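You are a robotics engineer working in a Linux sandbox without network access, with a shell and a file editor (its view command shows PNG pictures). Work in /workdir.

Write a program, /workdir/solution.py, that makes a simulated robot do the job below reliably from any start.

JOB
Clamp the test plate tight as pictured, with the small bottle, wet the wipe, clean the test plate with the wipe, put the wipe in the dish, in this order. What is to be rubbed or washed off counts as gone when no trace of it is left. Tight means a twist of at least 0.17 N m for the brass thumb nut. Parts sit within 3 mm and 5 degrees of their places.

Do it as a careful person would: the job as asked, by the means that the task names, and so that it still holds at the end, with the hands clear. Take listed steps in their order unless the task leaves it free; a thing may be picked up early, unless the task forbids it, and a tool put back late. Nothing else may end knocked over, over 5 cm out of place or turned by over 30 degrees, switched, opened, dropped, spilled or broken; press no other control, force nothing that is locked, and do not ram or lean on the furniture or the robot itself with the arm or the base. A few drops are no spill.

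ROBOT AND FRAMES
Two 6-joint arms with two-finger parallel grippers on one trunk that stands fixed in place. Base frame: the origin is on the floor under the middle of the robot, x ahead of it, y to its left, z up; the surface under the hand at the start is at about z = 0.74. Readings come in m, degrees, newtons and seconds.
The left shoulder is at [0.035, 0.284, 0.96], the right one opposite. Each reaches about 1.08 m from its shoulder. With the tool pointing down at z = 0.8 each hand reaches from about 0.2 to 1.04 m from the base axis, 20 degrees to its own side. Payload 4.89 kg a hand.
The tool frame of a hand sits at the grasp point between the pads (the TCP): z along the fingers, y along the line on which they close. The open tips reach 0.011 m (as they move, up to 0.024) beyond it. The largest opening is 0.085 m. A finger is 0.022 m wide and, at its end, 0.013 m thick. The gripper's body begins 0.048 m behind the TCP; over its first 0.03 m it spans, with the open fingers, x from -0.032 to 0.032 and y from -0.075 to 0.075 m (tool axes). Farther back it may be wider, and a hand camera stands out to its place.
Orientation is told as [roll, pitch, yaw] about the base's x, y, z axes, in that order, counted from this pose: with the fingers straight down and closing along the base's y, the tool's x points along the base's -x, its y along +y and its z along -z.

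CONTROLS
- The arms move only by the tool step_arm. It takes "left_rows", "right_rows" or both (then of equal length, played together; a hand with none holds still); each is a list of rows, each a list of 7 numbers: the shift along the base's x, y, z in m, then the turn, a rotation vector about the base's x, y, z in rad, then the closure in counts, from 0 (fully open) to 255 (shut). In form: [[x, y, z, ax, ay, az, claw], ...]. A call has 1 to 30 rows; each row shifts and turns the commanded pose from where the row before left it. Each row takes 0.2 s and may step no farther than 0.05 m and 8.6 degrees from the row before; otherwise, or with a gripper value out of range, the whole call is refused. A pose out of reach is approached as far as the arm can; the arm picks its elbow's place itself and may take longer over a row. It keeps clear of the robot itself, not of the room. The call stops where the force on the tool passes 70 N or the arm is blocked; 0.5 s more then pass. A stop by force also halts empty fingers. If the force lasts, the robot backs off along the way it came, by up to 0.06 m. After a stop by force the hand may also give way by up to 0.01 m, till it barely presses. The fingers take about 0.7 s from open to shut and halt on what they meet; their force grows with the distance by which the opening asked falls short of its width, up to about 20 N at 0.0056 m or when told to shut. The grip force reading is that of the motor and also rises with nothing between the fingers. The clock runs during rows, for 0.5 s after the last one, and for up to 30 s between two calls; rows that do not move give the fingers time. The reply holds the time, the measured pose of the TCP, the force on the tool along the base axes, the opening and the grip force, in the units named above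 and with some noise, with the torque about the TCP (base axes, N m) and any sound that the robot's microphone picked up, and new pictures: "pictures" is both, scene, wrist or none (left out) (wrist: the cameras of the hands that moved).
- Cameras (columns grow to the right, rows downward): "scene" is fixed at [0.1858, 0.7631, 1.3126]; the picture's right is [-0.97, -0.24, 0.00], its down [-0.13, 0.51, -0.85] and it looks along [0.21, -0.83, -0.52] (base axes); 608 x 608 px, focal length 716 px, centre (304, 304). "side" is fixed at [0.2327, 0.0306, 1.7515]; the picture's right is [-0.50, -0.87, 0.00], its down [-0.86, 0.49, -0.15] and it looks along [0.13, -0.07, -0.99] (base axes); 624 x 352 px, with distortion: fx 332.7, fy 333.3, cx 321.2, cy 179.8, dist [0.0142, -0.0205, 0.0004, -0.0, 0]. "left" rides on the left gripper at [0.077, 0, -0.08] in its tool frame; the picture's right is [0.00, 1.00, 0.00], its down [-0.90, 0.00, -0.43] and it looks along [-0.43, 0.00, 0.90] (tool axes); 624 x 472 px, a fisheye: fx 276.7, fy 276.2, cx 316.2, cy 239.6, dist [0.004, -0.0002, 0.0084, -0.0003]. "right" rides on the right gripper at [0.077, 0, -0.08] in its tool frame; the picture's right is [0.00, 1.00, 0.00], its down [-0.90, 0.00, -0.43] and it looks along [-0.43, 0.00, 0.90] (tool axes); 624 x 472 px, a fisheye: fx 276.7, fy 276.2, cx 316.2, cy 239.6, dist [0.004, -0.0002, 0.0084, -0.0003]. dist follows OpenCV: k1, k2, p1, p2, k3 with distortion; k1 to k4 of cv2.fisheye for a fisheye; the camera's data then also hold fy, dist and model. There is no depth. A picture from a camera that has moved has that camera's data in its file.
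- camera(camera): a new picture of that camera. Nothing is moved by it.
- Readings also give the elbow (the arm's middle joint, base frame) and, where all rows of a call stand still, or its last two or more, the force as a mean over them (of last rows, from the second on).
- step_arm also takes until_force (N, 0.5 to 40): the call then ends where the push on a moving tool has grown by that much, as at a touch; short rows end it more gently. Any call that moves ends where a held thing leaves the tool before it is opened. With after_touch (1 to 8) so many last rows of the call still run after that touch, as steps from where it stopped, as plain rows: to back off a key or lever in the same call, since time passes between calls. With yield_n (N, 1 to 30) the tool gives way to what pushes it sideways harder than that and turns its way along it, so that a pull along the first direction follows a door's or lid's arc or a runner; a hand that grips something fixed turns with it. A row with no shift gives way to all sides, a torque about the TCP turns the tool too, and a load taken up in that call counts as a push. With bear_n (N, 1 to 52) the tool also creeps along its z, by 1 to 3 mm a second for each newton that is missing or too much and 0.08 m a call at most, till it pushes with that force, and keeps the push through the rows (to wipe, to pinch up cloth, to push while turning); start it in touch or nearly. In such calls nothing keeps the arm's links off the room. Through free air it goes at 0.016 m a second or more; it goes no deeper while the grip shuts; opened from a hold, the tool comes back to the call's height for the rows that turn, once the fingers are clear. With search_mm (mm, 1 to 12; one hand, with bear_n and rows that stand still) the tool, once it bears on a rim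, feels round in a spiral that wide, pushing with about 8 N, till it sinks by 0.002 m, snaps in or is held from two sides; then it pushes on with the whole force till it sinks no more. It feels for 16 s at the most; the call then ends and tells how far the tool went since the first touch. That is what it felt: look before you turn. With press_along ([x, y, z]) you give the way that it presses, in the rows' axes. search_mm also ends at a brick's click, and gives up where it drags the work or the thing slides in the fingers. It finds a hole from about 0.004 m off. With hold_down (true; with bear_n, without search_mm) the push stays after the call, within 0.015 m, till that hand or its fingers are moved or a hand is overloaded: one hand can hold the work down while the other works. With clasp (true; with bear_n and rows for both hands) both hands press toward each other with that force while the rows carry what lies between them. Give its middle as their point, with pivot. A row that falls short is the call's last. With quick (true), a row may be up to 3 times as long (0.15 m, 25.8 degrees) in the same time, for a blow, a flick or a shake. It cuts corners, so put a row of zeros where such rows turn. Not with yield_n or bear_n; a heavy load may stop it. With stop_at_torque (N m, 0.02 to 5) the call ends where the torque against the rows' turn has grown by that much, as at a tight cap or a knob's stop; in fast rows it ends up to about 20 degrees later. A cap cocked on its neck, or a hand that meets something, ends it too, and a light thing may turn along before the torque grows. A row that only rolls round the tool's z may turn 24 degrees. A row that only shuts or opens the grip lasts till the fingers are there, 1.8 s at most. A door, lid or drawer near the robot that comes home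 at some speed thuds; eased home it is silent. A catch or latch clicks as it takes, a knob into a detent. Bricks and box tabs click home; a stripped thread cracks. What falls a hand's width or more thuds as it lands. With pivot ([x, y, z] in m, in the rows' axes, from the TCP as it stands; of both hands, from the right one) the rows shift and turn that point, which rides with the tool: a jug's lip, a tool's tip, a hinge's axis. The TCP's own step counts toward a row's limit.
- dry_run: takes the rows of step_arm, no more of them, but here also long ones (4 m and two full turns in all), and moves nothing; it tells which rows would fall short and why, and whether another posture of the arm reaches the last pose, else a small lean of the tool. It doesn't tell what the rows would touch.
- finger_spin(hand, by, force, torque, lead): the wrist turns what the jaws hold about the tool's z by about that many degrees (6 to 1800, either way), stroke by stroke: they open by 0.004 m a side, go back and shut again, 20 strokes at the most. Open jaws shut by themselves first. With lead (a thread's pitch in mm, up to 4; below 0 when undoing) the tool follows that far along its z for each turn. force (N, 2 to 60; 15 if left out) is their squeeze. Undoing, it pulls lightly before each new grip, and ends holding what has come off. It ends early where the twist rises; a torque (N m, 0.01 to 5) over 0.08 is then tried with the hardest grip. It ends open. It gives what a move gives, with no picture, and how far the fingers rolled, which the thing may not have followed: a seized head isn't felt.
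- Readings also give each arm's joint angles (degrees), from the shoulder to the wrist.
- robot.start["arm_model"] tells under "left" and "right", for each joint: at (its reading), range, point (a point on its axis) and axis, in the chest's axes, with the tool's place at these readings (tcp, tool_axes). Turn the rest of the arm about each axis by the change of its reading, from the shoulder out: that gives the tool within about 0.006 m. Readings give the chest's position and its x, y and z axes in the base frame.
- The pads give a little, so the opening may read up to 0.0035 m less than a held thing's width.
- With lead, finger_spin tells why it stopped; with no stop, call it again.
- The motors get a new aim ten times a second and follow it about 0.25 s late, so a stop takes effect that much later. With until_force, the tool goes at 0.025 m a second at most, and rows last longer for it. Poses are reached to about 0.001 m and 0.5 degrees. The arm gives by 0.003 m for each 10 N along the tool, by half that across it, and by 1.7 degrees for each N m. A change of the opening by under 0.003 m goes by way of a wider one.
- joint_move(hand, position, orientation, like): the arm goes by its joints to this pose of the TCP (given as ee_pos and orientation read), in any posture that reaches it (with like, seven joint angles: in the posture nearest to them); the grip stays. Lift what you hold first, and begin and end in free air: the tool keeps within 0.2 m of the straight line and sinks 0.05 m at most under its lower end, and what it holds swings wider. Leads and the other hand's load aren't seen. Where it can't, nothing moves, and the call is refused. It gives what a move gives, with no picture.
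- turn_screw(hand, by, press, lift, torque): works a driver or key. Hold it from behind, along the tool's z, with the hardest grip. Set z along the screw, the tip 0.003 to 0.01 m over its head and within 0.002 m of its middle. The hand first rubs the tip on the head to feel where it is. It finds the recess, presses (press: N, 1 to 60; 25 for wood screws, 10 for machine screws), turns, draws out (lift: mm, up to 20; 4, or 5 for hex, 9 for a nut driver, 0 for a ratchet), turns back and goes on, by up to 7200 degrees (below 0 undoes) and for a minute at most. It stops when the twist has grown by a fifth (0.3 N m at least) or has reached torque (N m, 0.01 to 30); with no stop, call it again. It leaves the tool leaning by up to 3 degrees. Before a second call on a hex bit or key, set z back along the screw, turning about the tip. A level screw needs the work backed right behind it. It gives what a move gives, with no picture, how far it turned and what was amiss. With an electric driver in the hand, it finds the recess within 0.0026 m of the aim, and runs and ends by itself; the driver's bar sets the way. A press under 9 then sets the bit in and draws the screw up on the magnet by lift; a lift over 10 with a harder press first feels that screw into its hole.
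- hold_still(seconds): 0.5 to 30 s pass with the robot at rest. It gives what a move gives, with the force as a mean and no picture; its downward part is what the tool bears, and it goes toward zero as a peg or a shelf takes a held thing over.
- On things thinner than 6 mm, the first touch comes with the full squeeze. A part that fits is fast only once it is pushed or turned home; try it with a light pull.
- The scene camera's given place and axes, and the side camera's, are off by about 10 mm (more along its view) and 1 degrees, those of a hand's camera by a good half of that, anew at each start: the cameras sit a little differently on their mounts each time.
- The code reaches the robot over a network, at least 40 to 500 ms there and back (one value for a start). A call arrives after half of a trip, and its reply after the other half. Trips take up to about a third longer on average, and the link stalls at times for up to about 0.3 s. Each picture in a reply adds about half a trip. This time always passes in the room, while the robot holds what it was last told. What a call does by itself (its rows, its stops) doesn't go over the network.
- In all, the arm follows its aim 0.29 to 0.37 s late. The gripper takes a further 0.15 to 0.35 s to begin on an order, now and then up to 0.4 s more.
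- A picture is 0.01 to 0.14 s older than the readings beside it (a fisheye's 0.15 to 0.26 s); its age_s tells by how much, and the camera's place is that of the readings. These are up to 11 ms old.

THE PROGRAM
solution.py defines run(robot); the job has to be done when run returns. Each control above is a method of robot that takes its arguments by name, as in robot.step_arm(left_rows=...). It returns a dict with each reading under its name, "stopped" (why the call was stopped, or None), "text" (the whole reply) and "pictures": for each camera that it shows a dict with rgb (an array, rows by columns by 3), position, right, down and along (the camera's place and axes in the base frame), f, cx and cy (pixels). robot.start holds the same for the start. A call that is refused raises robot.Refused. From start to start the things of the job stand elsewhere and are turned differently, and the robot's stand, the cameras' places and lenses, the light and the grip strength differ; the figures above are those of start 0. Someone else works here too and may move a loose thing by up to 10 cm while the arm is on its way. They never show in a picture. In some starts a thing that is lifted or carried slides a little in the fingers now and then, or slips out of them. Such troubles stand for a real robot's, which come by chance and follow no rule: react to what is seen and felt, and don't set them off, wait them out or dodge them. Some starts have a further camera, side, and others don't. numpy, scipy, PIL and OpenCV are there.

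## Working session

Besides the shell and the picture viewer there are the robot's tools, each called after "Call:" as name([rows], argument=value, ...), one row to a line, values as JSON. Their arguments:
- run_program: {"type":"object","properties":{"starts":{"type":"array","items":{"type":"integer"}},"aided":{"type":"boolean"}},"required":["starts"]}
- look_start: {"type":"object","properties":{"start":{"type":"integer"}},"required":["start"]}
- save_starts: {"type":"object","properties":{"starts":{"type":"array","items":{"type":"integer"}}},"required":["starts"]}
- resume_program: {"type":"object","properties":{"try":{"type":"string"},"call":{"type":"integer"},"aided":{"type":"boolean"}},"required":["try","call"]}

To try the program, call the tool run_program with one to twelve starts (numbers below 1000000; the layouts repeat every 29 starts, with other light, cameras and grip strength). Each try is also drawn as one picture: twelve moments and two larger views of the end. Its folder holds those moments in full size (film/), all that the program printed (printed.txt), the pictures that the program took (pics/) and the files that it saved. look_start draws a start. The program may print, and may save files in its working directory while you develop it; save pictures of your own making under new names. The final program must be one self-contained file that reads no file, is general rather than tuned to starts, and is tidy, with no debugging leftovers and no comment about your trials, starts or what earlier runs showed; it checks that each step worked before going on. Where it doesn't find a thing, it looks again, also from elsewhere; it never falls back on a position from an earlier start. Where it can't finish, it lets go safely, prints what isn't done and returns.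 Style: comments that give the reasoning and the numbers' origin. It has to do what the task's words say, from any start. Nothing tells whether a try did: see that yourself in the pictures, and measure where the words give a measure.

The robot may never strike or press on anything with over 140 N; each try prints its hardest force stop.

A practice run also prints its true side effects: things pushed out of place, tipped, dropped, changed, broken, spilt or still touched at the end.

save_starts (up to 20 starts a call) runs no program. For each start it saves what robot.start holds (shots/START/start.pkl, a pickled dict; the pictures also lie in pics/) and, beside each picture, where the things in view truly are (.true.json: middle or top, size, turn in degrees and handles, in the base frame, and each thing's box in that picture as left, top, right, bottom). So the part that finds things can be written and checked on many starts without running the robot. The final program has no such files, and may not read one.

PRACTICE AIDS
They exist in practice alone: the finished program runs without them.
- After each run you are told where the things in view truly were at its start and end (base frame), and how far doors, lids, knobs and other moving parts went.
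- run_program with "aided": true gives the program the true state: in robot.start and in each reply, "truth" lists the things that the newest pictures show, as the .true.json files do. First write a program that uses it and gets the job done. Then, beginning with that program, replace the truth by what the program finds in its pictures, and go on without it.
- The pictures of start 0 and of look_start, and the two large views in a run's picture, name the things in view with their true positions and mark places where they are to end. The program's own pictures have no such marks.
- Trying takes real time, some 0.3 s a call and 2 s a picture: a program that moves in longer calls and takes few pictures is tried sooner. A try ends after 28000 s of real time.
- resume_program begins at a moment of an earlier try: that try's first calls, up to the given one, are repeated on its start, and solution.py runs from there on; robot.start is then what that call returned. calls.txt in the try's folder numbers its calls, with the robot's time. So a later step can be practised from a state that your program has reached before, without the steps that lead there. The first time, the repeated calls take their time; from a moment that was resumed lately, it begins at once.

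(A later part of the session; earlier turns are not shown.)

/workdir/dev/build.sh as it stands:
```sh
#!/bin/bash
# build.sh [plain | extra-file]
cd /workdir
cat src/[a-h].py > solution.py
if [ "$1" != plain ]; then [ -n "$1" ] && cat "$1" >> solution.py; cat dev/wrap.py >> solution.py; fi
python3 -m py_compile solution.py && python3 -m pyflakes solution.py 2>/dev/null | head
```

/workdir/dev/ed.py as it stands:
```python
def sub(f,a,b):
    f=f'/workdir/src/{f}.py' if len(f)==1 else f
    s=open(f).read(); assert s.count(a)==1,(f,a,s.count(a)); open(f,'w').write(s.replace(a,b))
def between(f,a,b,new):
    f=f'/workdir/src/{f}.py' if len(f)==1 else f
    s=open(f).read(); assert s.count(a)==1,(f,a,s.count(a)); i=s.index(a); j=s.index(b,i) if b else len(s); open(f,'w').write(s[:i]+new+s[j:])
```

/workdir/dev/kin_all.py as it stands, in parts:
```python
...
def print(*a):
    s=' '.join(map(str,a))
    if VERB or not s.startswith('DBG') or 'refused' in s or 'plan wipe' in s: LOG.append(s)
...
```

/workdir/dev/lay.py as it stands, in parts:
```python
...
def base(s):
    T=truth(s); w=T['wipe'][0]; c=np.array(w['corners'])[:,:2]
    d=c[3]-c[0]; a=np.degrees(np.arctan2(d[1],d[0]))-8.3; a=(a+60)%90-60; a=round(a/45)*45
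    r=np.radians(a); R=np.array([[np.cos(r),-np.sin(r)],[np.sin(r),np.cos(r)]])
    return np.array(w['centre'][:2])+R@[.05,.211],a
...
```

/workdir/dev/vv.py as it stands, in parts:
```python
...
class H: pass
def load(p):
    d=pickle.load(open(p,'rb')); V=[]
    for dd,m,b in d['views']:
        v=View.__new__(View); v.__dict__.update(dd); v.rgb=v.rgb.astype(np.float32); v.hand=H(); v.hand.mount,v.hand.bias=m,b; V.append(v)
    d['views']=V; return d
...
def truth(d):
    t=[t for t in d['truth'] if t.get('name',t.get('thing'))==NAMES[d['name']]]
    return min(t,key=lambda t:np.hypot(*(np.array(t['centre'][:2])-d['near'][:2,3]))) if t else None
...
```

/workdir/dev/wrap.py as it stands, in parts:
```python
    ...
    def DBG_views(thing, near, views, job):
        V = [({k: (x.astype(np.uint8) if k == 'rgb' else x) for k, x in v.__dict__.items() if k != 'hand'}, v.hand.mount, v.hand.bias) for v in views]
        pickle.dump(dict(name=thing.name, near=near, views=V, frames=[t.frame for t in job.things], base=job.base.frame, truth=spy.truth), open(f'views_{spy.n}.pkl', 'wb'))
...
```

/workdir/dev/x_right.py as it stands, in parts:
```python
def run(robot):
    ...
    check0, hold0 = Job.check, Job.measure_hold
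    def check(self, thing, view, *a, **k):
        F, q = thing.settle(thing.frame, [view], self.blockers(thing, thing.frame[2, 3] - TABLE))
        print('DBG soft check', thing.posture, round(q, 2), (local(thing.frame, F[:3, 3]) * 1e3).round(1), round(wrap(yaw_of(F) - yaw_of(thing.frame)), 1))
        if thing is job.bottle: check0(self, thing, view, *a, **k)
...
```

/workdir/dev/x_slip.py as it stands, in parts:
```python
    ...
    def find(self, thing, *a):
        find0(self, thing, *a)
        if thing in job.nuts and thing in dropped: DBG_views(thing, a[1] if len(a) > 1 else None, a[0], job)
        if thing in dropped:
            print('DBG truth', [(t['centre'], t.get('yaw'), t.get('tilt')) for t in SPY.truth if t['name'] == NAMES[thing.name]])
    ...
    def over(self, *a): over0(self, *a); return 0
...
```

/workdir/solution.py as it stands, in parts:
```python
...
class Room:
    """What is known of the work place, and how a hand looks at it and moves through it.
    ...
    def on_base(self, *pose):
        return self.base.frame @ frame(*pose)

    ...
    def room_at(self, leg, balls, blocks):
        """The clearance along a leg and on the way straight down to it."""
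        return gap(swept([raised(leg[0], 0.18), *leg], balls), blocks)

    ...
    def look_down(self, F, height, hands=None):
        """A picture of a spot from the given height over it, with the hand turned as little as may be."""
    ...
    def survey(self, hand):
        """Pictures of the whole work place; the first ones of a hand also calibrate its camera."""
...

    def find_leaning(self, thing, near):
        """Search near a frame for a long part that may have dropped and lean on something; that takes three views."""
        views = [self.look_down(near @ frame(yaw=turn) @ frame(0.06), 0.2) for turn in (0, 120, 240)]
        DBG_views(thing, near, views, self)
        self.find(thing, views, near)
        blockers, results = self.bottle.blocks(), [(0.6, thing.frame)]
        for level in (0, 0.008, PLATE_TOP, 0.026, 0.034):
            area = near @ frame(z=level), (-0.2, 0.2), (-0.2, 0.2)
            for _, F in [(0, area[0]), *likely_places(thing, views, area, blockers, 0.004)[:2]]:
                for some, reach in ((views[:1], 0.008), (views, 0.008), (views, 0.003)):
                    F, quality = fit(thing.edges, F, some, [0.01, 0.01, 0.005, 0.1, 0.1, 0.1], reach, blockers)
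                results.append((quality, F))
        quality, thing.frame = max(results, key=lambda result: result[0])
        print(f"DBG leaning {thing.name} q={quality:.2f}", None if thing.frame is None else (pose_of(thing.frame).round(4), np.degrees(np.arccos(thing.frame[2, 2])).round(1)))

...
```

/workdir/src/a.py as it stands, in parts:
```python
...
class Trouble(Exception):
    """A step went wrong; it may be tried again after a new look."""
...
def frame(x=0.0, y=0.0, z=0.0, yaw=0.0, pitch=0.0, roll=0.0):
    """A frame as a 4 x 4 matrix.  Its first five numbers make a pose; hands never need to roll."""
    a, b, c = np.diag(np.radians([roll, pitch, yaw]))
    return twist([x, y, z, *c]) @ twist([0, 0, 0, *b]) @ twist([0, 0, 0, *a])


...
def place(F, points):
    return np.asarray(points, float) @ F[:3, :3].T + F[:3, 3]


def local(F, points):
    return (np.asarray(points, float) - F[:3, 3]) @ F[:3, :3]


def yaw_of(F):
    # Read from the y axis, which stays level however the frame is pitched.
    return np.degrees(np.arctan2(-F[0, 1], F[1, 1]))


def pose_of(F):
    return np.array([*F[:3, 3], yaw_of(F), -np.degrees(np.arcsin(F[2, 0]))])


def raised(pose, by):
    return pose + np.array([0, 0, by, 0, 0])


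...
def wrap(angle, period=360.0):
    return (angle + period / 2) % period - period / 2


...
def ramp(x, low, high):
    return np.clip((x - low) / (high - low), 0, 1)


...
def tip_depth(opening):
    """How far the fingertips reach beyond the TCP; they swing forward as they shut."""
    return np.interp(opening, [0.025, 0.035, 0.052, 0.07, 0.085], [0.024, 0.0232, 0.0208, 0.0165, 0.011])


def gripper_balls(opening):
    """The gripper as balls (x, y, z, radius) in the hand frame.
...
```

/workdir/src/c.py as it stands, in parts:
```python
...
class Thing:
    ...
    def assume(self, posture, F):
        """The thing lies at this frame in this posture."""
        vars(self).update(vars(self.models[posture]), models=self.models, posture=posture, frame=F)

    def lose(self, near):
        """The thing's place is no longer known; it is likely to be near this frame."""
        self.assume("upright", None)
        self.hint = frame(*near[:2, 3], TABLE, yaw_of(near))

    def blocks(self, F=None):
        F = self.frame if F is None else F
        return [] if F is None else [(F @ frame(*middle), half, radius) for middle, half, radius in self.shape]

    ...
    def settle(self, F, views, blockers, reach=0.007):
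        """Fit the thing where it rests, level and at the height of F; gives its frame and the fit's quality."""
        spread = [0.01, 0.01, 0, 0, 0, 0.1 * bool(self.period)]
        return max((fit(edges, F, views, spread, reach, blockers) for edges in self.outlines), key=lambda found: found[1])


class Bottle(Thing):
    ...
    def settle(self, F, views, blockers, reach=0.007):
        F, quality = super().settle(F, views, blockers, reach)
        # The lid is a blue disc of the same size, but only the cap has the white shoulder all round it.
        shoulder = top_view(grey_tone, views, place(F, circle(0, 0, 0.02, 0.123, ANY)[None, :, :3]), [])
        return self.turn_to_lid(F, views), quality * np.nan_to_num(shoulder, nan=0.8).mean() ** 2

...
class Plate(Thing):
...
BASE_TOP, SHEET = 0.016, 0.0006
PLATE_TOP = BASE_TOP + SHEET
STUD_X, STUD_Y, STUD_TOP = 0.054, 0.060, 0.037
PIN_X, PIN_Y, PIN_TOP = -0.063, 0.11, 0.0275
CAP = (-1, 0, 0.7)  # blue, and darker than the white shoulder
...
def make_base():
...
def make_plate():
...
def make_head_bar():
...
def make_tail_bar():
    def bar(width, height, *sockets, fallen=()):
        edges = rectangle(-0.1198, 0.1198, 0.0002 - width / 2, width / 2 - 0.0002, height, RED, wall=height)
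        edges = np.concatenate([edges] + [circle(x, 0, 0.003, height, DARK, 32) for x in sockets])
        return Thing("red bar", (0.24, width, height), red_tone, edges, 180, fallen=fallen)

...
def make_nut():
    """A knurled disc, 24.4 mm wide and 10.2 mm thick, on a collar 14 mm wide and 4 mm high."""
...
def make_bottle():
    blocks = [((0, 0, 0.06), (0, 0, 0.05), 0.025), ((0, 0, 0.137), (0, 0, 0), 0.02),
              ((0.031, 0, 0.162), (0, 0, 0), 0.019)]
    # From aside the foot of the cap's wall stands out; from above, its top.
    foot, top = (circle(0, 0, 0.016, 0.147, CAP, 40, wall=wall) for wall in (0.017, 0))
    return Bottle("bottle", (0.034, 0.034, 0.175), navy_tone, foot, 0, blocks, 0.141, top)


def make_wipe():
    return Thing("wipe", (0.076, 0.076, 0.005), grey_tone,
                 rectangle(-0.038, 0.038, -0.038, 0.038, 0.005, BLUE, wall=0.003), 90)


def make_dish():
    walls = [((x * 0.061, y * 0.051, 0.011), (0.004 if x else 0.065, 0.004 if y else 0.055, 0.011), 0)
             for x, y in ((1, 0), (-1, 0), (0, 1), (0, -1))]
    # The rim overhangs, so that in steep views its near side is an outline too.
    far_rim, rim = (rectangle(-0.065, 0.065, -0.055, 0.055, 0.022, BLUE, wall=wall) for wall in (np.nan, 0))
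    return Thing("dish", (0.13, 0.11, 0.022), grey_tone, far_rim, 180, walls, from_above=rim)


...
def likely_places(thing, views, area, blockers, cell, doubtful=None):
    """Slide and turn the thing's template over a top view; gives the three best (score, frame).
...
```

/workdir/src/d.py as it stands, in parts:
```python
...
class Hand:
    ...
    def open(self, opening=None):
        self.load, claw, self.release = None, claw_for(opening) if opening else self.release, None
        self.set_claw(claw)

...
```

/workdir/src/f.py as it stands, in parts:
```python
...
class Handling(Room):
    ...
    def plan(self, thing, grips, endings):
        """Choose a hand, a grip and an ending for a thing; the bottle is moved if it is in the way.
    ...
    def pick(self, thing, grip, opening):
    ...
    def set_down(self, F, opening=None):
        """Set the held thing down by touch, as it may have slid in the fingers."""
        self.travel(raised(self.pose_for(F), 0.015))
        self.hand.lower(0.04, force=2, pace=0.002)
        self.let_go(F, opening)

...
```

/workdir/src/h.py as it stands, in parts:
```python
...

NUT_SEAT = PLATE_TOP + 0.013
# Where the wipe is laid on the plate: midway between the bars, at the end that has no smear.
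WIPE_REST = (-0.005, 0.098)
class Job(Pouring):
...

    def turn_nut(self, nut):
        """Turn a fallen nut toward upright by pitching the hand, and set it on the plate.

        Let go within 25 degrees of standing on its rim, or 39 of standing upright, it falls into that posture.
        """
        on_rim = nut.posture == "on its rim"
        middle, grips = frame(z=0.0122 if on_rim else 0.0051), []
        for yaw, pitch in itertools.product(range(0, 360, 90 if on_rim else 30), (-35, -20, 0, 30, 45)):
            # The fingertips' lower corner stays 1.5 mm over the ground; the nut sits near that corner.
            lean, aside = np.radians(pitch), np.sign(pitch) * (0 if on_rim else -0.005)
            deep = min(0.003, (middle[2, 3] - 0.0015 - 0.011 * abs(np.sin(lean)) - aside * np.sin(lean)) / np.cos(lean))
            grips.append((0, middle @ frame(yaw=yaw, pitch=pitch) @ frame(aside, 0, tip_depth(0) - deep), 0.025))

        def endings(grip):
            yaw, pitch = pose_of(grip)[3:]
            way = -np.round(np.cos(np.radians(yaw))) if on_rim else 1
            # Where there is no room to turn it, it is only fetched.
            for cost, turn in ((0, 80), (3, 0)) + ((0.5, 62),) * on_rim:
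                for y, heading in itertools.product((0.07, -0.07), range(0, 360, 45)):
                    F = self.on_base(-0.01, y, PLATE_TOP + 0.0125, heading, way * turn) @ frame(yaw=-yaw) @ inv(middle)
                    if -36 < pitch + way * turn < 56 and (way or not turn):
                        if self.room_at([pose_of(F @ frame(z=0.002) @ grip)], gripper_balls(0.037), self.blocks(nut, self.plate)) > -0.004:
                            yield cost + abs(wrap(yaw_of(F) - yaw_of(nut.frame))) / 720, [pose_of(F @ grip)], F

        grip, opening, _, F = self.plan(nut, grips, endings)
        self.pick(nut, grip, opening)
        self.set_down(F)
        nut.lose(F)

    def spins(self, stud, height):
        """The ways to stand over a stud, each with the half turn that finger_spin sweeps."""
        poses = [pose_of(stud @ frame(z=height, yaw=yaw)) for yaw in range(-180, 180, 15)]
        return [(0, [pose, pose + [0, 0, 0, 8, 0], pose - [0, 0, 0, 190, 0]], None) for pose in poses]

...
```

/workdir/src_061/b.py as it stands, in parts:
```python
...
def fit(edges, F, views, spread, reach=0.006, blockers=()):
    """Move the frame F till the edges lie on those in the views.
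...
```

```bash
cd /workdir; sed -n '/SEEN silver.*\[ 0.0329/,$p' runs/062_start35/dbg.txt | cut -c1-200 | tail -22; echo;  sed -n '/^\[242 /,$p' runs/062_start38/dbg.txt | cut -c1-200; python3 dev/vv.py runs/062_start38/views_274.pkl runs/062_start38/views_295.pkl runs/062_start35/views_199.pkl
```

```text
[237 p80 486s] SEEN silver bar [ 0.0329 -0.0008  0.028 ] -93.0 90
[238 p80 486s] DBG plan silver bar left pick [  0.485  -0.051   0.793 -93.     -0.   ] put [ 0.568  0.241  0.776 91.874 -0.   ] open 0.025
[239 p81 489s] DBG soft check on its side 0.95 [0.3 0.2 0. ] -0.4
[240 p82 491s] DBG soft check on its side 0.95 [0.3 0.9 0. ] -0.4
[245 p83 500s] DBG hold silver bar q=0.95 reach 0.003 [ -0.3   0.2 -40.6] [-0.04 -2.77] roll 0.01 op 0.0129 f 38.3
[249 p83 513s] DBG put [ 0.567  0.246  0.821 91.915  2.774]
[250 p83 513s] DBG plan nut left pick [  0.668   0.07    0.771  -0.14  -35.   ] put [ 0.463  0.02   0.782 -0.14  45.   ] open 0.037
[252 p84 534s] DBG soft check on its head 0.7 [-0.5  0.3  0. ] 0.0
[253 p85 536s] DBG soft check on its head 0.69 [0.3 0.2 0. ] 0.0
[258 p86 545s] DBG hold nut q=0.63 reach 0.003 [ -7.1  -0.1 -29.6] [ 0.46 34.9 ] roll -0.08 op 0.0248 f 39.3
[259 p86 548s] DBG stopped stopped in row 7 (left hand): the held thing left the tool; the commanded pose is now the measured one
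[259 p86 548s] Trouble stopped in row 7 (left hand): the held thing left the tool; the commanded pose is now the measured one
[261 p86 551s] DBG cpu 77

[242 p80 471s] SEEN silver bar [0.036 0.    0.028] 85.0 90
[243 p80 471s] DBG plan silver bar left pick [ 0.438 -0.05   0.793 85.    -0.   ] put [ 0.487  0.262  0.776 91.326 -0.   ] open 0.025
[244 p81 474s] DBG soft check on its side 0.95 [0.1 0.5 0. ] -0.4
[245 p82 476s] DBG soft check on its side 0.95 [-0.   0.3  0. ] -0.4
[250 p83 485s] DBG hold silver bar q=0.80 reach 0.003 [ -0.6  -0.2 -36.2] [-0.26 -0.01] roll 0.01 op 0.0128 f 36.7
[254 p83 494s] DBG put [ 0.487  0.263  0.816 91.583  0.011]
[255 p83 494s] DBG plan nut left pick [  0.598   0.09    0.771  -0.086 -35.   ] put [ 0.412  0.02   0.782 -0.086 45.   ] open 0.037
[257 p84 516s] DBG soft check on its head 0.72 [-0.6 -0.1  0. ] 0.0
[258 p85 518s] DBG soft check on its head 0.7 [ 0.2 -0.2  0. ] 0.0
[263 p86 527s] DBG hold nut q=0.43 FAILED
[263 p86 527s] DBG opening 0.0247
[267 p86 536s] DBG put [ 0.441  0.021  0.811 -0.299 44.798]
[274 p89 551s] SEEN nut [-0.0091  0.0739  0.029 ] 88.0 90
[274 p89 551s] DBG posture on its rim 180
[275 p89 551s] DBG plan nut left pick [  0.407   0.024   0.781 179.914 -35.   ] put [ 0.392  0.035  0.784 89.914 45.   ] open 0.037
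[277 p90 566s] DBG soft check on its rim 0.47 [-4.2  0.2  0. ] -1.5
[278 p91 568s] DBG soft check on its rim 0.32 [-4.6 -1.9  0. ] 2.7
[283 p92 577s] DBG hold nut q=0.36 FAILED
[283 p92 577s] DBG opening 0.0243
[288 p92 592s] DBG put [ 0.392  0.063  0.812 89.824 44.9  ]
[295 p95 607s] SEEN nut [-0.0091  0.0749  0.024 ] -44.0 0
[295 p95 607s] DBG posture upright 90
[295 p95 607s] DBG cpu 90
runs/062_start38/views_274.pkl nut {'name': 'brass thumb nut', 'centre': [0.393, 0.024, 0.769], 'size': [0.025, 0.025, 0.015], 'yaw': 88.0, 'tilt': 90, 'foot_top_z': [0.752, 0.787]}
runs/062_start38/views_295.pkl nut {'name': 'brass thumb nut', 'centre': [0.393, 0.025, 0.764], 'size': [0.025, 0.025, 0.015], 'yaw': -44.0, 'tilt': 0, 'foot_top_z': [0.757, 0.772]}
runs/062_start35/views_199.pkl silver bar {'name': 'head clamp bar', 'centre': [0.488, -0.05, 0.763], 'size': [0.19, 0.022, 0.013], 'yaw': -90.0, 'tilt': 180, 'foot_top_z': [0.757, 0.77]}
```

View /workdir/pics/m.png

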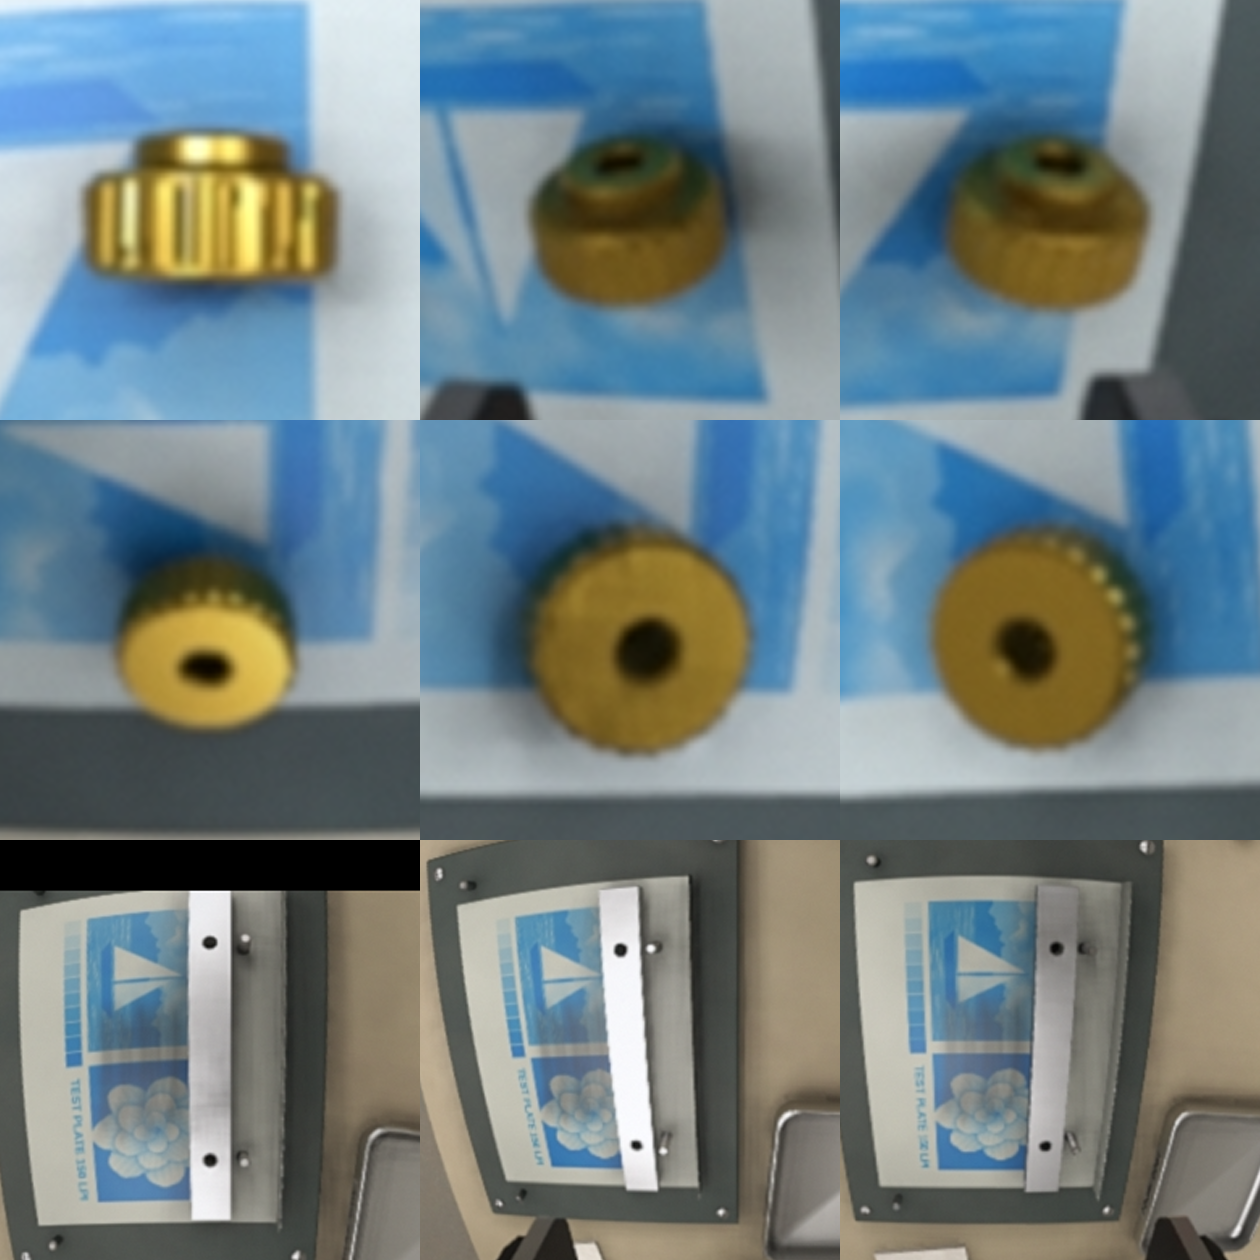

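```bash
cd /workdir; cat > /tmp/e.py <<'E'
exec(open('/workdir/dev/ed.py').read())
between('h','    def turn_nut(self, nut):','    def spins(self','''    def turn_nut(self, nut):
        """Turn a fallen nut toward upright by pitching the hand, and set it on the plate.

        Let go within 25 degrees of standing on its rim, or 39 of standing upright, it falls into that posture.
        """
        on_rim, around = nut.posture == "on its rim", self.blocks(nut)
        middle, grips = frame(z=0.0122 if on_rim else 0.0051), []
        for yaw, pitch in itertools.product(range(0, 360, 90 if on_rim else 45), (-35, -10, 0, 30, 45)):
            # The disc's middle must be 2 mm inside the pads while their lower corner stays 1 mm over the ground.
            deep = (middle[2, 3] - 0.001 - 0.011 * abs(np.sin(np.radians(pitch)))) / np.cos(np.radians(pitch))
            if deep > 0.002:
                grips.append((0, middle @ frame(yaw=yaw, pitch=pitch) @ frame(z=tip_depth(0) - min(deep, 0.004)), 0.025))

        def endings(grip):
            # The collar has to go down.  Where there is no room to turn the nut, it is only fetched.
            yaw, pitch = pose_of(grip)[3:]
            way = np.round(np.cos(np.radians(yaw))) if on_rim else 1
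            turns = [(0, 78 * way)] + on_rim * [(0.5, 62 * way)] if way else []
            for (cost, turn), y, heading in itertools.product(turns + [(3, 0)], (0.075, -0.075), range(0, 360, 45)):
                F = self.on_base(-0.01, y, PLATE_TOP + 0.0125, heading, turn) @ frame(yaw=-yaw) @ inv(middle)
                put = pose_of(F @ grip)
                if -36 < pitch + turn < 80 and self.room_at([raised(put, 0.004)], gripper_balls(0.037), around) > 0.002:
                    yield cost + abs(wrap(yaw_of(F) - yaw_of(nut.frame))) / 720, [put], F

        grip, opening, _, F = self.plan(nut, grips, endings)
        self.pick(nut, grip, opening)
        self.set_down(F)
        nut.lose(F)

''')
between('e','    def find_leaning(self','    def check(self','''    def find_dropped(self, thing, near):
        """Search near a frame for a part that may have dropped: it may lie on others, lean or have rolled over.

        That takes pictures from three sides, and close ones for a nut.
        """
        small = thing in self.nuts
        if small:
            near = self.likeliest(thing, [self.look_down(near, 0.26)], near)
        if near is not None:
            views = [self.look_down(near @ frame(yaw=turn) @ frame(0.06), 0.09 if small else 0.2) for turn in (0, 120, 240)]
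            DBG_views(thing, near, views, self)
            self.find(thing, views, near)
            results = self.nut_fits(thing, views, near) if small else self.leaning_fits(thing, views, near)
            quality, posture, F = max([(0.6, "upright", thing.frame), *results], key=lambda result: result[0])
            thing.assume(posture, F)
            print(f"DBG dropped {thing.name} {posture} q={quality:.2f}", None if F is None else (pose_of(F).round(4), np.degrees(np.arccos(min(1, F[2, 2]))).round(1)))

    def likeliest(self, thing, views, near):
        pass

    def nut_fits(self, nut, views, near):
        """Qualities, postures and frames of a nut on the table, the wipe, the plate or a bar."""
        blockers = self.blockers(nut, NUT_SEAT)
        for level in (0, 0.004, PLATE_TOP, NUT_SEAT):
            _, start = likely_places(nut, views, (near @ frame(z=level), (-0.03, 0.03), (-0.03, 0.03)), blockers, 0.002)[0]
            for posture, model in nut.models.items():
                for yaw in range(0, model.period or 1, 30):
                    F, quality = model.settle(start @ frame(yaw=yaw), views, blockers, 0.005)
                    yield quality, posture, F

    def leaning_fits(self, thing, views, near):
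        """Qualities, postures and frames of a long part at any height and lean."""
        blockers = self.bottle.blocks()
        for level in (0, 0.008, PLATE_TOP, 0.026, 0.034):
            area = near @ frame(z=level), (-0.2, 0.2), (-0.2, 0.2)
            for _, start in [(0, area[0]), *likely_places(thing, views, area, blockers, 0.004)[:2]]:
                for posture, model in thing.models.items():
                    F = start
                    for some, reach in ((views[:1], 0.008), (views, 0.008), (views, 0.003)):
                        F, quality = fit(model.edges, F, some, [0.01, 0.01, 0.005, 0.1, 0.1, 0.1], reach, blockers)
                    yield quality, posture, F

    def locate(self, *things):
        """Make sure that the places of these things are known, with new surveys if need be."""
        views = []
        for thing in self.things:
            if thing.frame is None and thing.hint is not None:
                near, thing.hint = thing.hint, None
                if thing in (self.plate, self.head_bar, self.tail_bar, *self.nuts):
                    self.find_dropped(thing, near)
                else:
                    self.find(thing, [self.look_down(near, 0.26)], near)
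        for hand in sorted(self.hands, key=lambda hand: hand is not self.hand):
            if any(thing.frame is None for thing in things):
                views += self.survey(hand)
                for thing in self.things:
                    if thing.frame is None:
                        self.find(thing, views)
        for thing in things:
            if thing.frame is None:
                raise Trouble(f"the {thing.name} is not to be seen")

''')
sub('h','NUT_SEAT = PLATE_TOP + 0.013\n','')
sub('c','PLATE_TOP = BASE_TOP + SHEET\n','PLATE_TOP = BASE_TOP + SHEET\nNUT_SEAT = PLATE_TOP + 0.013\n')
E
python3 /tmp/e.py; dev/build.sh plain; cat > dev/u2.py <<'E'
import sys,glob,time
exec(open('/workdir/dev/vv.py').read().split("if __name__")[0])
np.set_printoptions(suppress=True,precision=3,linewidth=160)
def room(d):
    r=Room.__new__(Room)
    r.base, r.plate, r.head_bar, r.tail_bar = make_base(), make_plate(), make_head_bar(), make_tail_bar()
    r.bottle, r.wipe, r.dish, r.nuts = make_bottle(), make_wipe(), make_dish(), [make_nut(), make_nut()]
    r.things = [r.bottle, r.tail_bar, r.plate, r.dish, r.wipe, r.head_bar, *r.nuts]
    for t,F in zip(r.things,d['frames']): t.frame=F
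    r.base.frame=d['base']; r.hand=H(); r.hand.load=None
    th=[t for t in r.things if t.name==d['name']]; th=[t for t in th if t.frame is None] or th
    th[0].frame=None
    return r,th[0]
if __name__=='__main__':
  for p in sys.argv[1:]:
    d=load(p); t=truth(d)
    if len(d['views'])!=3 or not t: continue
    r,th=room(d); t0=time.time()
    res=list((r.nut_fits if d['name']=='nut' else r.leaning_fits)(th,d['views'],d['near']))
    s=f"{p[5:]:28s}{d['name'][:6]:7s}tilt {t.get('tilt',0):3d} |"
    for posture in th.models:
        q,_,F=max((x for x in res if x[1]==posture),key=lambda x:x[0]); m=th.models[posture]
        e=(place(F,[0,0,m.size[2]/2])-t['centre'])*1e3
        s+=f" {posture[-4:]} {q:.2f} ({e[0]:.0f},{e[1]:.0f},{e[2]:.0f}) t{np.degrees(np.arccos(min(1,F[2,2]))):.0f}"+(f" y{yaw_of(F):.0f}" if 'rim' in posture else '')+" |"
    print(s,f'{time.time()-t0:.0f}s',flush=True)
E
ls runs/062*/views* runs/061*/views* runs/059*/views* runs/060_start104/views_163.pkl runs/060_start88/views* runs/060_start93/views* > /tmp/l; split -n l/2 /tmp/l /tmp/l_; (OMP_NUM_THREADS=1 python3 dev/u2.py $(cat /tmp/l_aa) > /tmp/o1 2>&1 &  OMP_NUM_THREADS=1 python3 dev/u2.py $(cat /tmp/l_ab) > /tmp/o2 2>&1; wait); cat /tmp/o1 /tmp/o2
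```

```text
Still running in the background as job /tmp/bash_jobs.1000/8d6e844ed036 (pid 2831).
```

```bash
cat /tmp/bash_jobs.1000/8d6e844ed036/rc 2>/dev/null; cat /tmp/bash_jobs.1000/8d6e844ed036/stderr; cat /tmp/o1 /tmp/o2; ps aux | grep u2.py | head -5 | cut -c1-150
```

```text
0
059_start1/views_155.pkl    red ba tilt   0 | ight 0.82 (0,-0,0) t7 | side 0.82 (-0,0,1) t6 | back 0.38 (-0,-0,0) t2 | 24s
059_start1/views_55.pkl     plate  tilt  10 | ight 0.98 (-0,-0,0) t10 | 21s
059_start1/views_94.pkl     silver tilt  90 | ight 0.31 (-16,-19,0) t13 | side 0.49 (-14,-19,-1) t3 | 11s
059_start13/views_108.pkl   silver tilt  10 | ight 0.97 (-0,0,-1) t8 | side 0.54 (4,0,-6) t7 | 11s
059_start13/views_127.pkl   red ba tilt   0 | ight 0.98 (-0,0,0) t1 | side 0.80 (-0,0,-1) t13 | back 0.38 (-0,0,0) t1 | 17s
059_start13/views_55.pkl    plate  tilt  12 | ight 0.98 (0,1,-1) t12 | 20s
059_start13/views_91.pkl    silver tilt   9 | ight 0.99 (-0,0,-1) t8 | side 0.55 (-5,-1,-5) t9 | 11s
059_start14/views_142.pkl   red ba tilt   0 | ight 0.98 (-1,0,0) t4 | side 0.83 (-0,-0,-1) t6 | back 0.38 (-1,0,0) t4 | 20s
059_start14/views_56.pkl    plate  tilt  10 | ight 0.98 (0,0,-1) t10 | 25s
059_start14/views_98.pkl    silver tilt   0 | ight 0.99 (-0,-0,-0) t2 | side 0.48 (20,25,-4) t5 | 18s
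059_start19/views_136.pkl   red ba tilt  80 | ight 0.83 (0,-0,1) t4 | side 0.98 (1,-0,0) t9 | back 0.32 (1,-1,-2) t2 | 23s
059_start19/views_168.pkl   red ba tilt  90 | ight 0.71 (0,1,1) t7 | side 0.98 (1,0,0) t3 | back 0.38 (0,1,1) t7 | 22s
059_start19/views_55.pkl    plate  tilt   8 | ight 0.98 (-0,0,0) t8 | 22s
059_start19/views_94.pkl    silver tilt   5 | ight 0.93 (0,-0,-0) t6 | side 0.39 (-8,-38,-0) t5 | 14s
059_start2/views_101.pkl    silver tilt  90 | ight 0.49 (8,-141,-1) t4 | side 0.53 (1,-140,16) t24 | 12s
059_start2/views_119.pkl    silver tilt  90 | ight 0.64 (192,-53,-3) t36 | side 0.98 (1,1,-2) t5 | 14s
059_start2/views_137.pkl    red ba tilt   0 | ight 0.98 (1,0,-1) t2 | side 0.98 (1,0,-1) t8 | back 0.38 (1,0,-1) t2 | 18s
059_start2/views_55.pkl     plate  tilt   7 | ight 0.98 (-0,-0,0) t7 | 29s
059_start2/views_92.pkl     silver tilt  90 | ight 0.36 (198,-65,14) t18 | side 0.98 (-1,-0,-2) t3 | 16s
059_start27/views_143.pkl   red ba tilt   0 | ight 0.98 (-0,-1,0) t4 | side 0.98 (0,-1,-0) t7 | back 0.38 (-0,-1,0) t4 | 20s
059_start27/views_59.pkl    plate  tilt   6 | ight 0.98 (-0,-0,-0) t6 | 22s
059_start6/views_132.pkl    silver tilt  90 | ight 0.31 (22,-41,-17) t4 | side 0.69 (19,33,-18) t53 | 17s
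059_start6/views_151.pkl    red ba tilt   0 | ight 0.93 (-0,-0,1) t2 | side 0.76 (-0,0,2) t3 | back 0.38 (-0,-0,1) t2 | 25s
059_start6/views_167.pkl    red ba tilt   0 | ight 0.83 (0,-0,1) t5 | side 0.39 (-0,0,5) t4 | back 0.38 (1,-0,2) t4 | 25s
059_start6/views_55.pkl     plate  tilt   0 | ight 0.99 (-1,0,-1) t0 | 27s
059_start6/views_91.pkl     silver tilt  90 | ight 0.48 (206,135,-31) t25 | side 0.53 (-12,-6,-4) t8 | 18s
059_start8/views_139.pkl    red ba tilt   0 | ight 0.87 (-0,1,0) t5 | side 0.66 (0,1,-2) t7 | back 0.38 (-0,1,0) t5 | 20s
059_start8/views_55.pkl     plate  tilt   8 | ight 0.98 (0,1,-0) t8 | 26s
059_start8/views_92.pkl     silver tilt   5 | ight 0.98 (0,-0,-1) t6 | side 0.55 (5,-1,-6) t6 | 16s
060_start104/views_163.pkl  red ba tilt  90 | ight 0.78 (0,0,1) t12 | side 0.97 (1,0,-0) t3 | back 0.38 (0,0,1) t12 | 20s
060_start88/views_83.pkl    silver tilt   0 | ight 0.99 (-0,0,-1) t2 | side 0.56 (-3,-1,-6) t4 | 14s
060_start93/views_146.pkl   red ba tilt   0 | ight 0.92 (-0,-0,0) t4 | side 0.75 (-1,-0,-1) t6 | back 0.33 (-0,-0,0) t4 | 19s
061_start35/views_101.pkl   red ba tilt  90 | ight 0.67 (-0,-1,-0) t3 | side 0.83 (0,-1,0) t4 | back 0.38 (-1,1,-2) t10 | 24s
061_start35/views_122.pkl   silver tilt   5 | ight 0.99 (-0,-0,-1) t4 | side 0.55 (-0,5,-5) t5 | 20s
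061_start35/views_142.pkl   silver tilt   5 | ight 0.99 (-0,-0,-1) t4 | side 0.55 (-0,-5,-6) t2 | 15s
061_start35/views_162.pkl   silver tilt   6 | ight 0.99 (0,0,-1) t4 | side 0.55 (-0,5,-5) t3 | 13s
061_start35/views_182.pkl   silver tilt   6 | ight 0.99 (-0,0,-0) t4 | side 0.55 (-1,5,-5) t4 | 12s
061_start35/views_202.pkl   silver tilt   6 | ight 0.99 (-0,-0,-1) t4 | side 0.55 (-1,4,-5) t5 | 12s
061_start35/views_81.pkl    red ba tilt 180 | ight 0.84 (-0,-0,0) t1 | side 0.66 (-0,1,-2) t7 | back 0.88 (-0,-0,0) t1 | 14s
061_start88/views_102.pkl   red ba tilt 180 | ight 0.83 (-0,1,0) t2 | side 0.67 (1,0,5) t8 | back 0.86 (-0,1,0) t2 | 15s
061_start88/views_122.pkl   red ba tilt   0 | ight 0.84 (-0,0,1) t1 | side 0.67 (-0,0,-1) t9 | back 0.36 (-0,0,1) t1 | 16s
061_start88/views_142.pkl   red ba tilt 180 | ight 0.83 (-1,0,0) t1 | side 0.67 (-1,1,-1) t10 | back 0.87 (-1,1,0) t8 | 21s
061_start88/views_159.pkl   red ba tilt  90 | ight 0.66 (-0,1,0) t0 | side 0.88 (-0,-0,0) t0 | back 0.37 (-0,-0,-0) t10 | 20s
061_start88/views_177.pkl   silver tilt 180 | ight 0.99 (-0,0,-0) t1 | side 0.55 (-6,2,-5) t9 | 14s
061_start88/views_54.pkl    plate  tilt   0 | ight 0.98 (0,0,-0) t0 | 26s
062_start35/views_110.pkl   red ba tilt  90 | ight 0.85 (1,1,-2) t11 | side 0.83 (-0,0,0) t6 | back 0.38 (-1,0,1) t3 | 22s
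062_start35/views_129.pkl   red ba tilt   0 | ight 0.86 (1,1,0) t1 | side 0.69 (1,1,-1) t12 | back 0.38 (1,1,0) t1 | 20s
062_start35/views_148.pkl   red ba tilt  90 | ight 0.80 (1,1,-1) t10 | side 0.83 (-1,0,0) t5 | back 0.38 (1,1,-1) t10 | 16s
062_start35/views_180.pkl   silver tilt  90 | ight 0.34 (17,-3,4) t5 | side 0.61 (17,-3,4) t35 | 12s
062_start35/views_199.pkl   silver tilt 180 | ight 0.37 (16,3,-12) t66 | side 0.58 (17,3,-5) t1 | 11s
062_start35/views_218.pkl   silver tilt   0 | ight 0.38 (24,3,8) t6 | side 0.53 (24,2,9) t29 | 14s
062_start35/views_237.pkl   silver tilt  90 | ight 0.45 (17,4,-1) t10 | side 0.63 (19,3,4) t36 | 15s
062_start35/views_72.pkl    red ba tilt  90 | ight 0.73 (0,-2,-1) t11 | side 0.87 (-1,-1,0) t4 | back 0.38 (-2,-1,0) t2 | 23s
062_start35/views_91.pkl    red ba tilt 180 | ight 0.83 (0,0,1) t1 | side 0.74 (-0,-0,2) t6 | back 0.86 (-1,0,1) t5 | 25s
062_start38/views_115.pkl   red ba tilt  90 | ight 0.71 (1,0,-2) t9 | side 0.70 (0,0,0) t0 | back 0.38 (1,0,-2) t9 | 17s
062_start38/views_134.pkl   red ba tilt   0 | ight 0.83 (-0,0,1) t2 | side 0.72 (-0,-1,5) t10 | back 0.38 (-0,0,1) t2 | 18s
062_start38/views_153.pkl   red ba tilt  90 | ight 0.70 (0,1,-2) t9 | side 0.69 (0,0,0) t0 | back 0.38 (0,1,-2) t9 | 24s
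062_start38/views_185.pkl   silver tilt  90 | ight 0.35 (17,-2,3) t1 | side 0.61 (17,-2,4) t35 | 18s
062_start38/views_204.pkl   silver tilt 180 | ight 0.45 (22,-6,0) t2 | side 0.57 (18,-6,-4) t3 | 16s
062_start38/views_223.pkl   silver tilt   0 | ight 0.26 (32,5,-13) t1 | side 0.46 (23,-3,13) t5 | 19s
062_start38/views_242.pkl   silver tilt  90 | ight 0.45 (234,-5,-1) t34 | side 0.98 (0,-0,-0) t3 | 16s
062_start38/views_274.pkl   nut    tilt  90 | ight 0.17 (3,-1,-18) t0 |  rim 0.86 (2,-0,0) t0 y179 | head 0.24 (3,-1,-5) t0 | 4s
062_start38/views_295.pkl   nut    tilt   0 | ight 0.94 (0,0,0) t0 |  rim 0.59 (0,-3,5) t0 y-90 | head 0.38 (0,1,0) t0 | 5s
062_start38/views_77.pkl    red ba tilt  90 | ight 0.67 (-2,-0,1) t1 | side 0.83 (-1,-0,1) t4 | back 0.38 (-0,-1,0) t11 | 21s
062_start38/views_96.pkl    red ba tilt 180 | ight 0.84 (-0,-1,1) t2 | side 0.74 (0,-1,2) t3 | back 0.87 (-0,-1,1) t2 | 23s
agent     2871  0.0  0.0   4320  2628 ?        S    23:23   0:00 grep u2.py
```

```bash
cd /workdir; grep -h "hold red bar\|hold silver" runs/062*/dbg.txt | awk '{print $6,$7,$8,$(NF-2)}' | tr '\n' ';'; echo; cat > dev/u3.py <<'E'
import sys
exec(open('/workdir/dev/u2.py').read().split("if __name__=='__main__':\n  for")[0])
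def edge_tone(rgb):
    g=np.sqrt((ndimage.gaussian_gradient_magnitude(np.log(rgb+0.05),(0.7,0.7,0),axes=(0,1)) if False else sum(d**2 for d in np.gradient(np.log(rgb+0.05),axis=(0,1)))).sum(-1))
    return ramp(g,LO,HI)
LO,HI=0.03,0.15
class Outline(Thing):
    def template(self,u,v):
        outside=np.maximum(abs(u)-self.size[0]/2,abs(v)-self.size[1]/2)
        return np.where(outside<0.002,ramp(outside,-0.005,-0.002),np.nan)
for p in sys.argv[1:]:
    d=load(p); t=truth(d)
    if d['name']!='silver bar' or not t: continue
    r,th=room(d); t0=time.time(); out=[]
    for posture,m in th.models.items():
        o=Outline('o',m.size,edge_tone,m.edges,180,level=m.size[2])
        for level in (0,0.008,PLATE_TOP,0.026,0.034):
            for s,F in likely_places(o,d['views'],(d['near']@frame(z=level),(-0.2,0.2),(-0.2,0.2)),r.bottle.blocks(),0.002):
                e=local(F,t['centre'])*1e3
                out.append((s,posture[-4:],level,round(e[0]),round(e[1]),round(wrap(yaw_of(F)-t['yaw'],180))))
    out.sort(reverse=True)
    good=[(i,round(o[0],2),*o[1:]) for i,o in enumerate(out) if abs(o[3])<9 and abs(o[4])<5 and abs(o[5])<5]
    print(p[5:],t['tilt'],'best',round(out[0][0],2),good[:2],f'{time.time()-t0:.0f}s',flush=True)
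E
A="runs/059_start1/views_94.pkl runs/059_start6/views_91.pkl runs/059_start6/views_132.pkl runs/059_start2/views_101.pkl runs/059_start13/views_91.pkl runs/059_start19/views_94.pkl runs/062_start35/views_180.pkl"; B="runs/062_start35/views_199.pkl runs/062_start35/views_218.pkl runs/062_start35/views_237.pkl runs/062_start38/views_185.pkl runs/062_start38/views_204.pkl runs/062_start38/views_223.pkl runs/062_start38/views_242.pkl"; echo $A > /tmp/A; echo $B > /tmp/B; (OMP_NUM_THREADS=1 python3 dev/u3.py $A > /tmp/o1 2>&1 &  OMP_NUM_THREADS=1 python3 dev/u3.py $B > /tmp/o2 2>&1; wait); cat /tmp/o1 /tmp/o2; python3 dev/vv.py runs/059_start1/views_94.pkl runs/062_start35/views_180.pkl runs/062_start38/views_223.pkl >/dev/null
```

```text
red bar q=0.91 0.0181;red bar q=0.91 0.0149;red bar q=0.79 0.0181;red bar q=0.91 0.0148;red bar q=0.91 0.018;red bar q=0.91 0.0148;silver bar q=0.84 0.0221;silver bar q=0.81 0.0127;silver bar q=0.85 0.0223;silver bar q=0.84 0.022;silver bar q=0.95 0.0129;red bar q=0.89 0.0181;red bar q=0.89 0.0147;red bar q=0.83 0.018;red bar q=0.95 0.0148;red bar q=0.95 0.018;red bar q=0.90 0.0154;silver bar q=0.80 0.0222;silver bar q=0.84 0.0131;silver bar q=0.83 0.0221;silver bar q=0.86 0.0218;silver bar q=0.80 0.0128;
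059_start1/views_94.pkl 90 best 0.8 [(4, np.float64(0.67), 'side', 0.008, 0, 1, 0), (12, np.float64(0.57), 'side', 0.0166, 0, 1, 0)] 35s
059_start6/views_91.pkl 90 best 0.74 [(5, np.float64(0.67), 'side', 0.026, 5, -1, 0), (10, np.float64(0.61), 'side', 0.008, -1, 1, 0)] 35s
059_start6/views_132.pkl 90 best 0.53 [] 33s
059_start2/views_101.pkl 90 best 0.58 [(7, np.float64(0.46), 'side', 0.026, 6, 2, -1), (12, np.float64(0.4), 'side', 0, 0, 1, -1)] 31s
059_start13/views_91.pkl 9 best 0.72 [(9, np.float64(0.52), 'ight', 0.026, 4, 1, 1), (10, np.float64(0.45), 'ight', 0.034, 4, 1, 1)] 31s
059_start19/views_94.pkl 5 best 0.72 [] 30s
062_start35/views_180.pkl 90 best 0.87 [(0, np.float64(0.87), 'side', 0.008, -2, -1, 0), (7, np.float64(0.69), 'side', 0.0166, 0, -1, 0)] 31s
062_start35/views_199.pkl 180 best 0.76 [(7, np.float64(0.68), 'ight', 0.026, 2, 0, 0), (13, np.float64(0.45), 'ight', 0.034, 2, -2, 0)] 35s
062_start35/views_218.pkl 0 best 0.76 [(9, np.float64(0.53), 'ight', 0.026, 2, -1, -2), (10, np.float64(0.44), 'ight', 0.034, 2, -1, 2)] 34s
062_start35/views_237.pkl 90 best 0.76 [(5, np.float64(0.67), 'side', 0.0166, -3, 1, -1), (10, np.float64(0.64), 'side', 0.008, -5, 1, -1)] 32s
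062_start38/views_185.pkl 90 best 0.78 [(9, np.float64(0.62), 'side', 0.026, -2, 0, 1), (10, np.float64(0.62), 'side', 0.008, 4, 0, 1)] 31s
062_start38/views_204.pkl 180 best 0.77 [(14, np.float64(0.46), 'ight', 0.034, 5, 2, 2)] 31s
062_start38/views_223.pkl 0 best 0.79 [(9, np.float64(0.55), 'ight', 0.026, 1, 1, 2), (13, np.float64(0.42), 'ight', 0.034, -3, -1, -2)] 30s
062_start38/views_242.pkl 90 best 0.79 [(12, np.float64(0.55), 'side', 0.026, -4, 0, 1), (13, np.float64(0.54), 'side', 0.008, 2, 0, 1)] 31s
```

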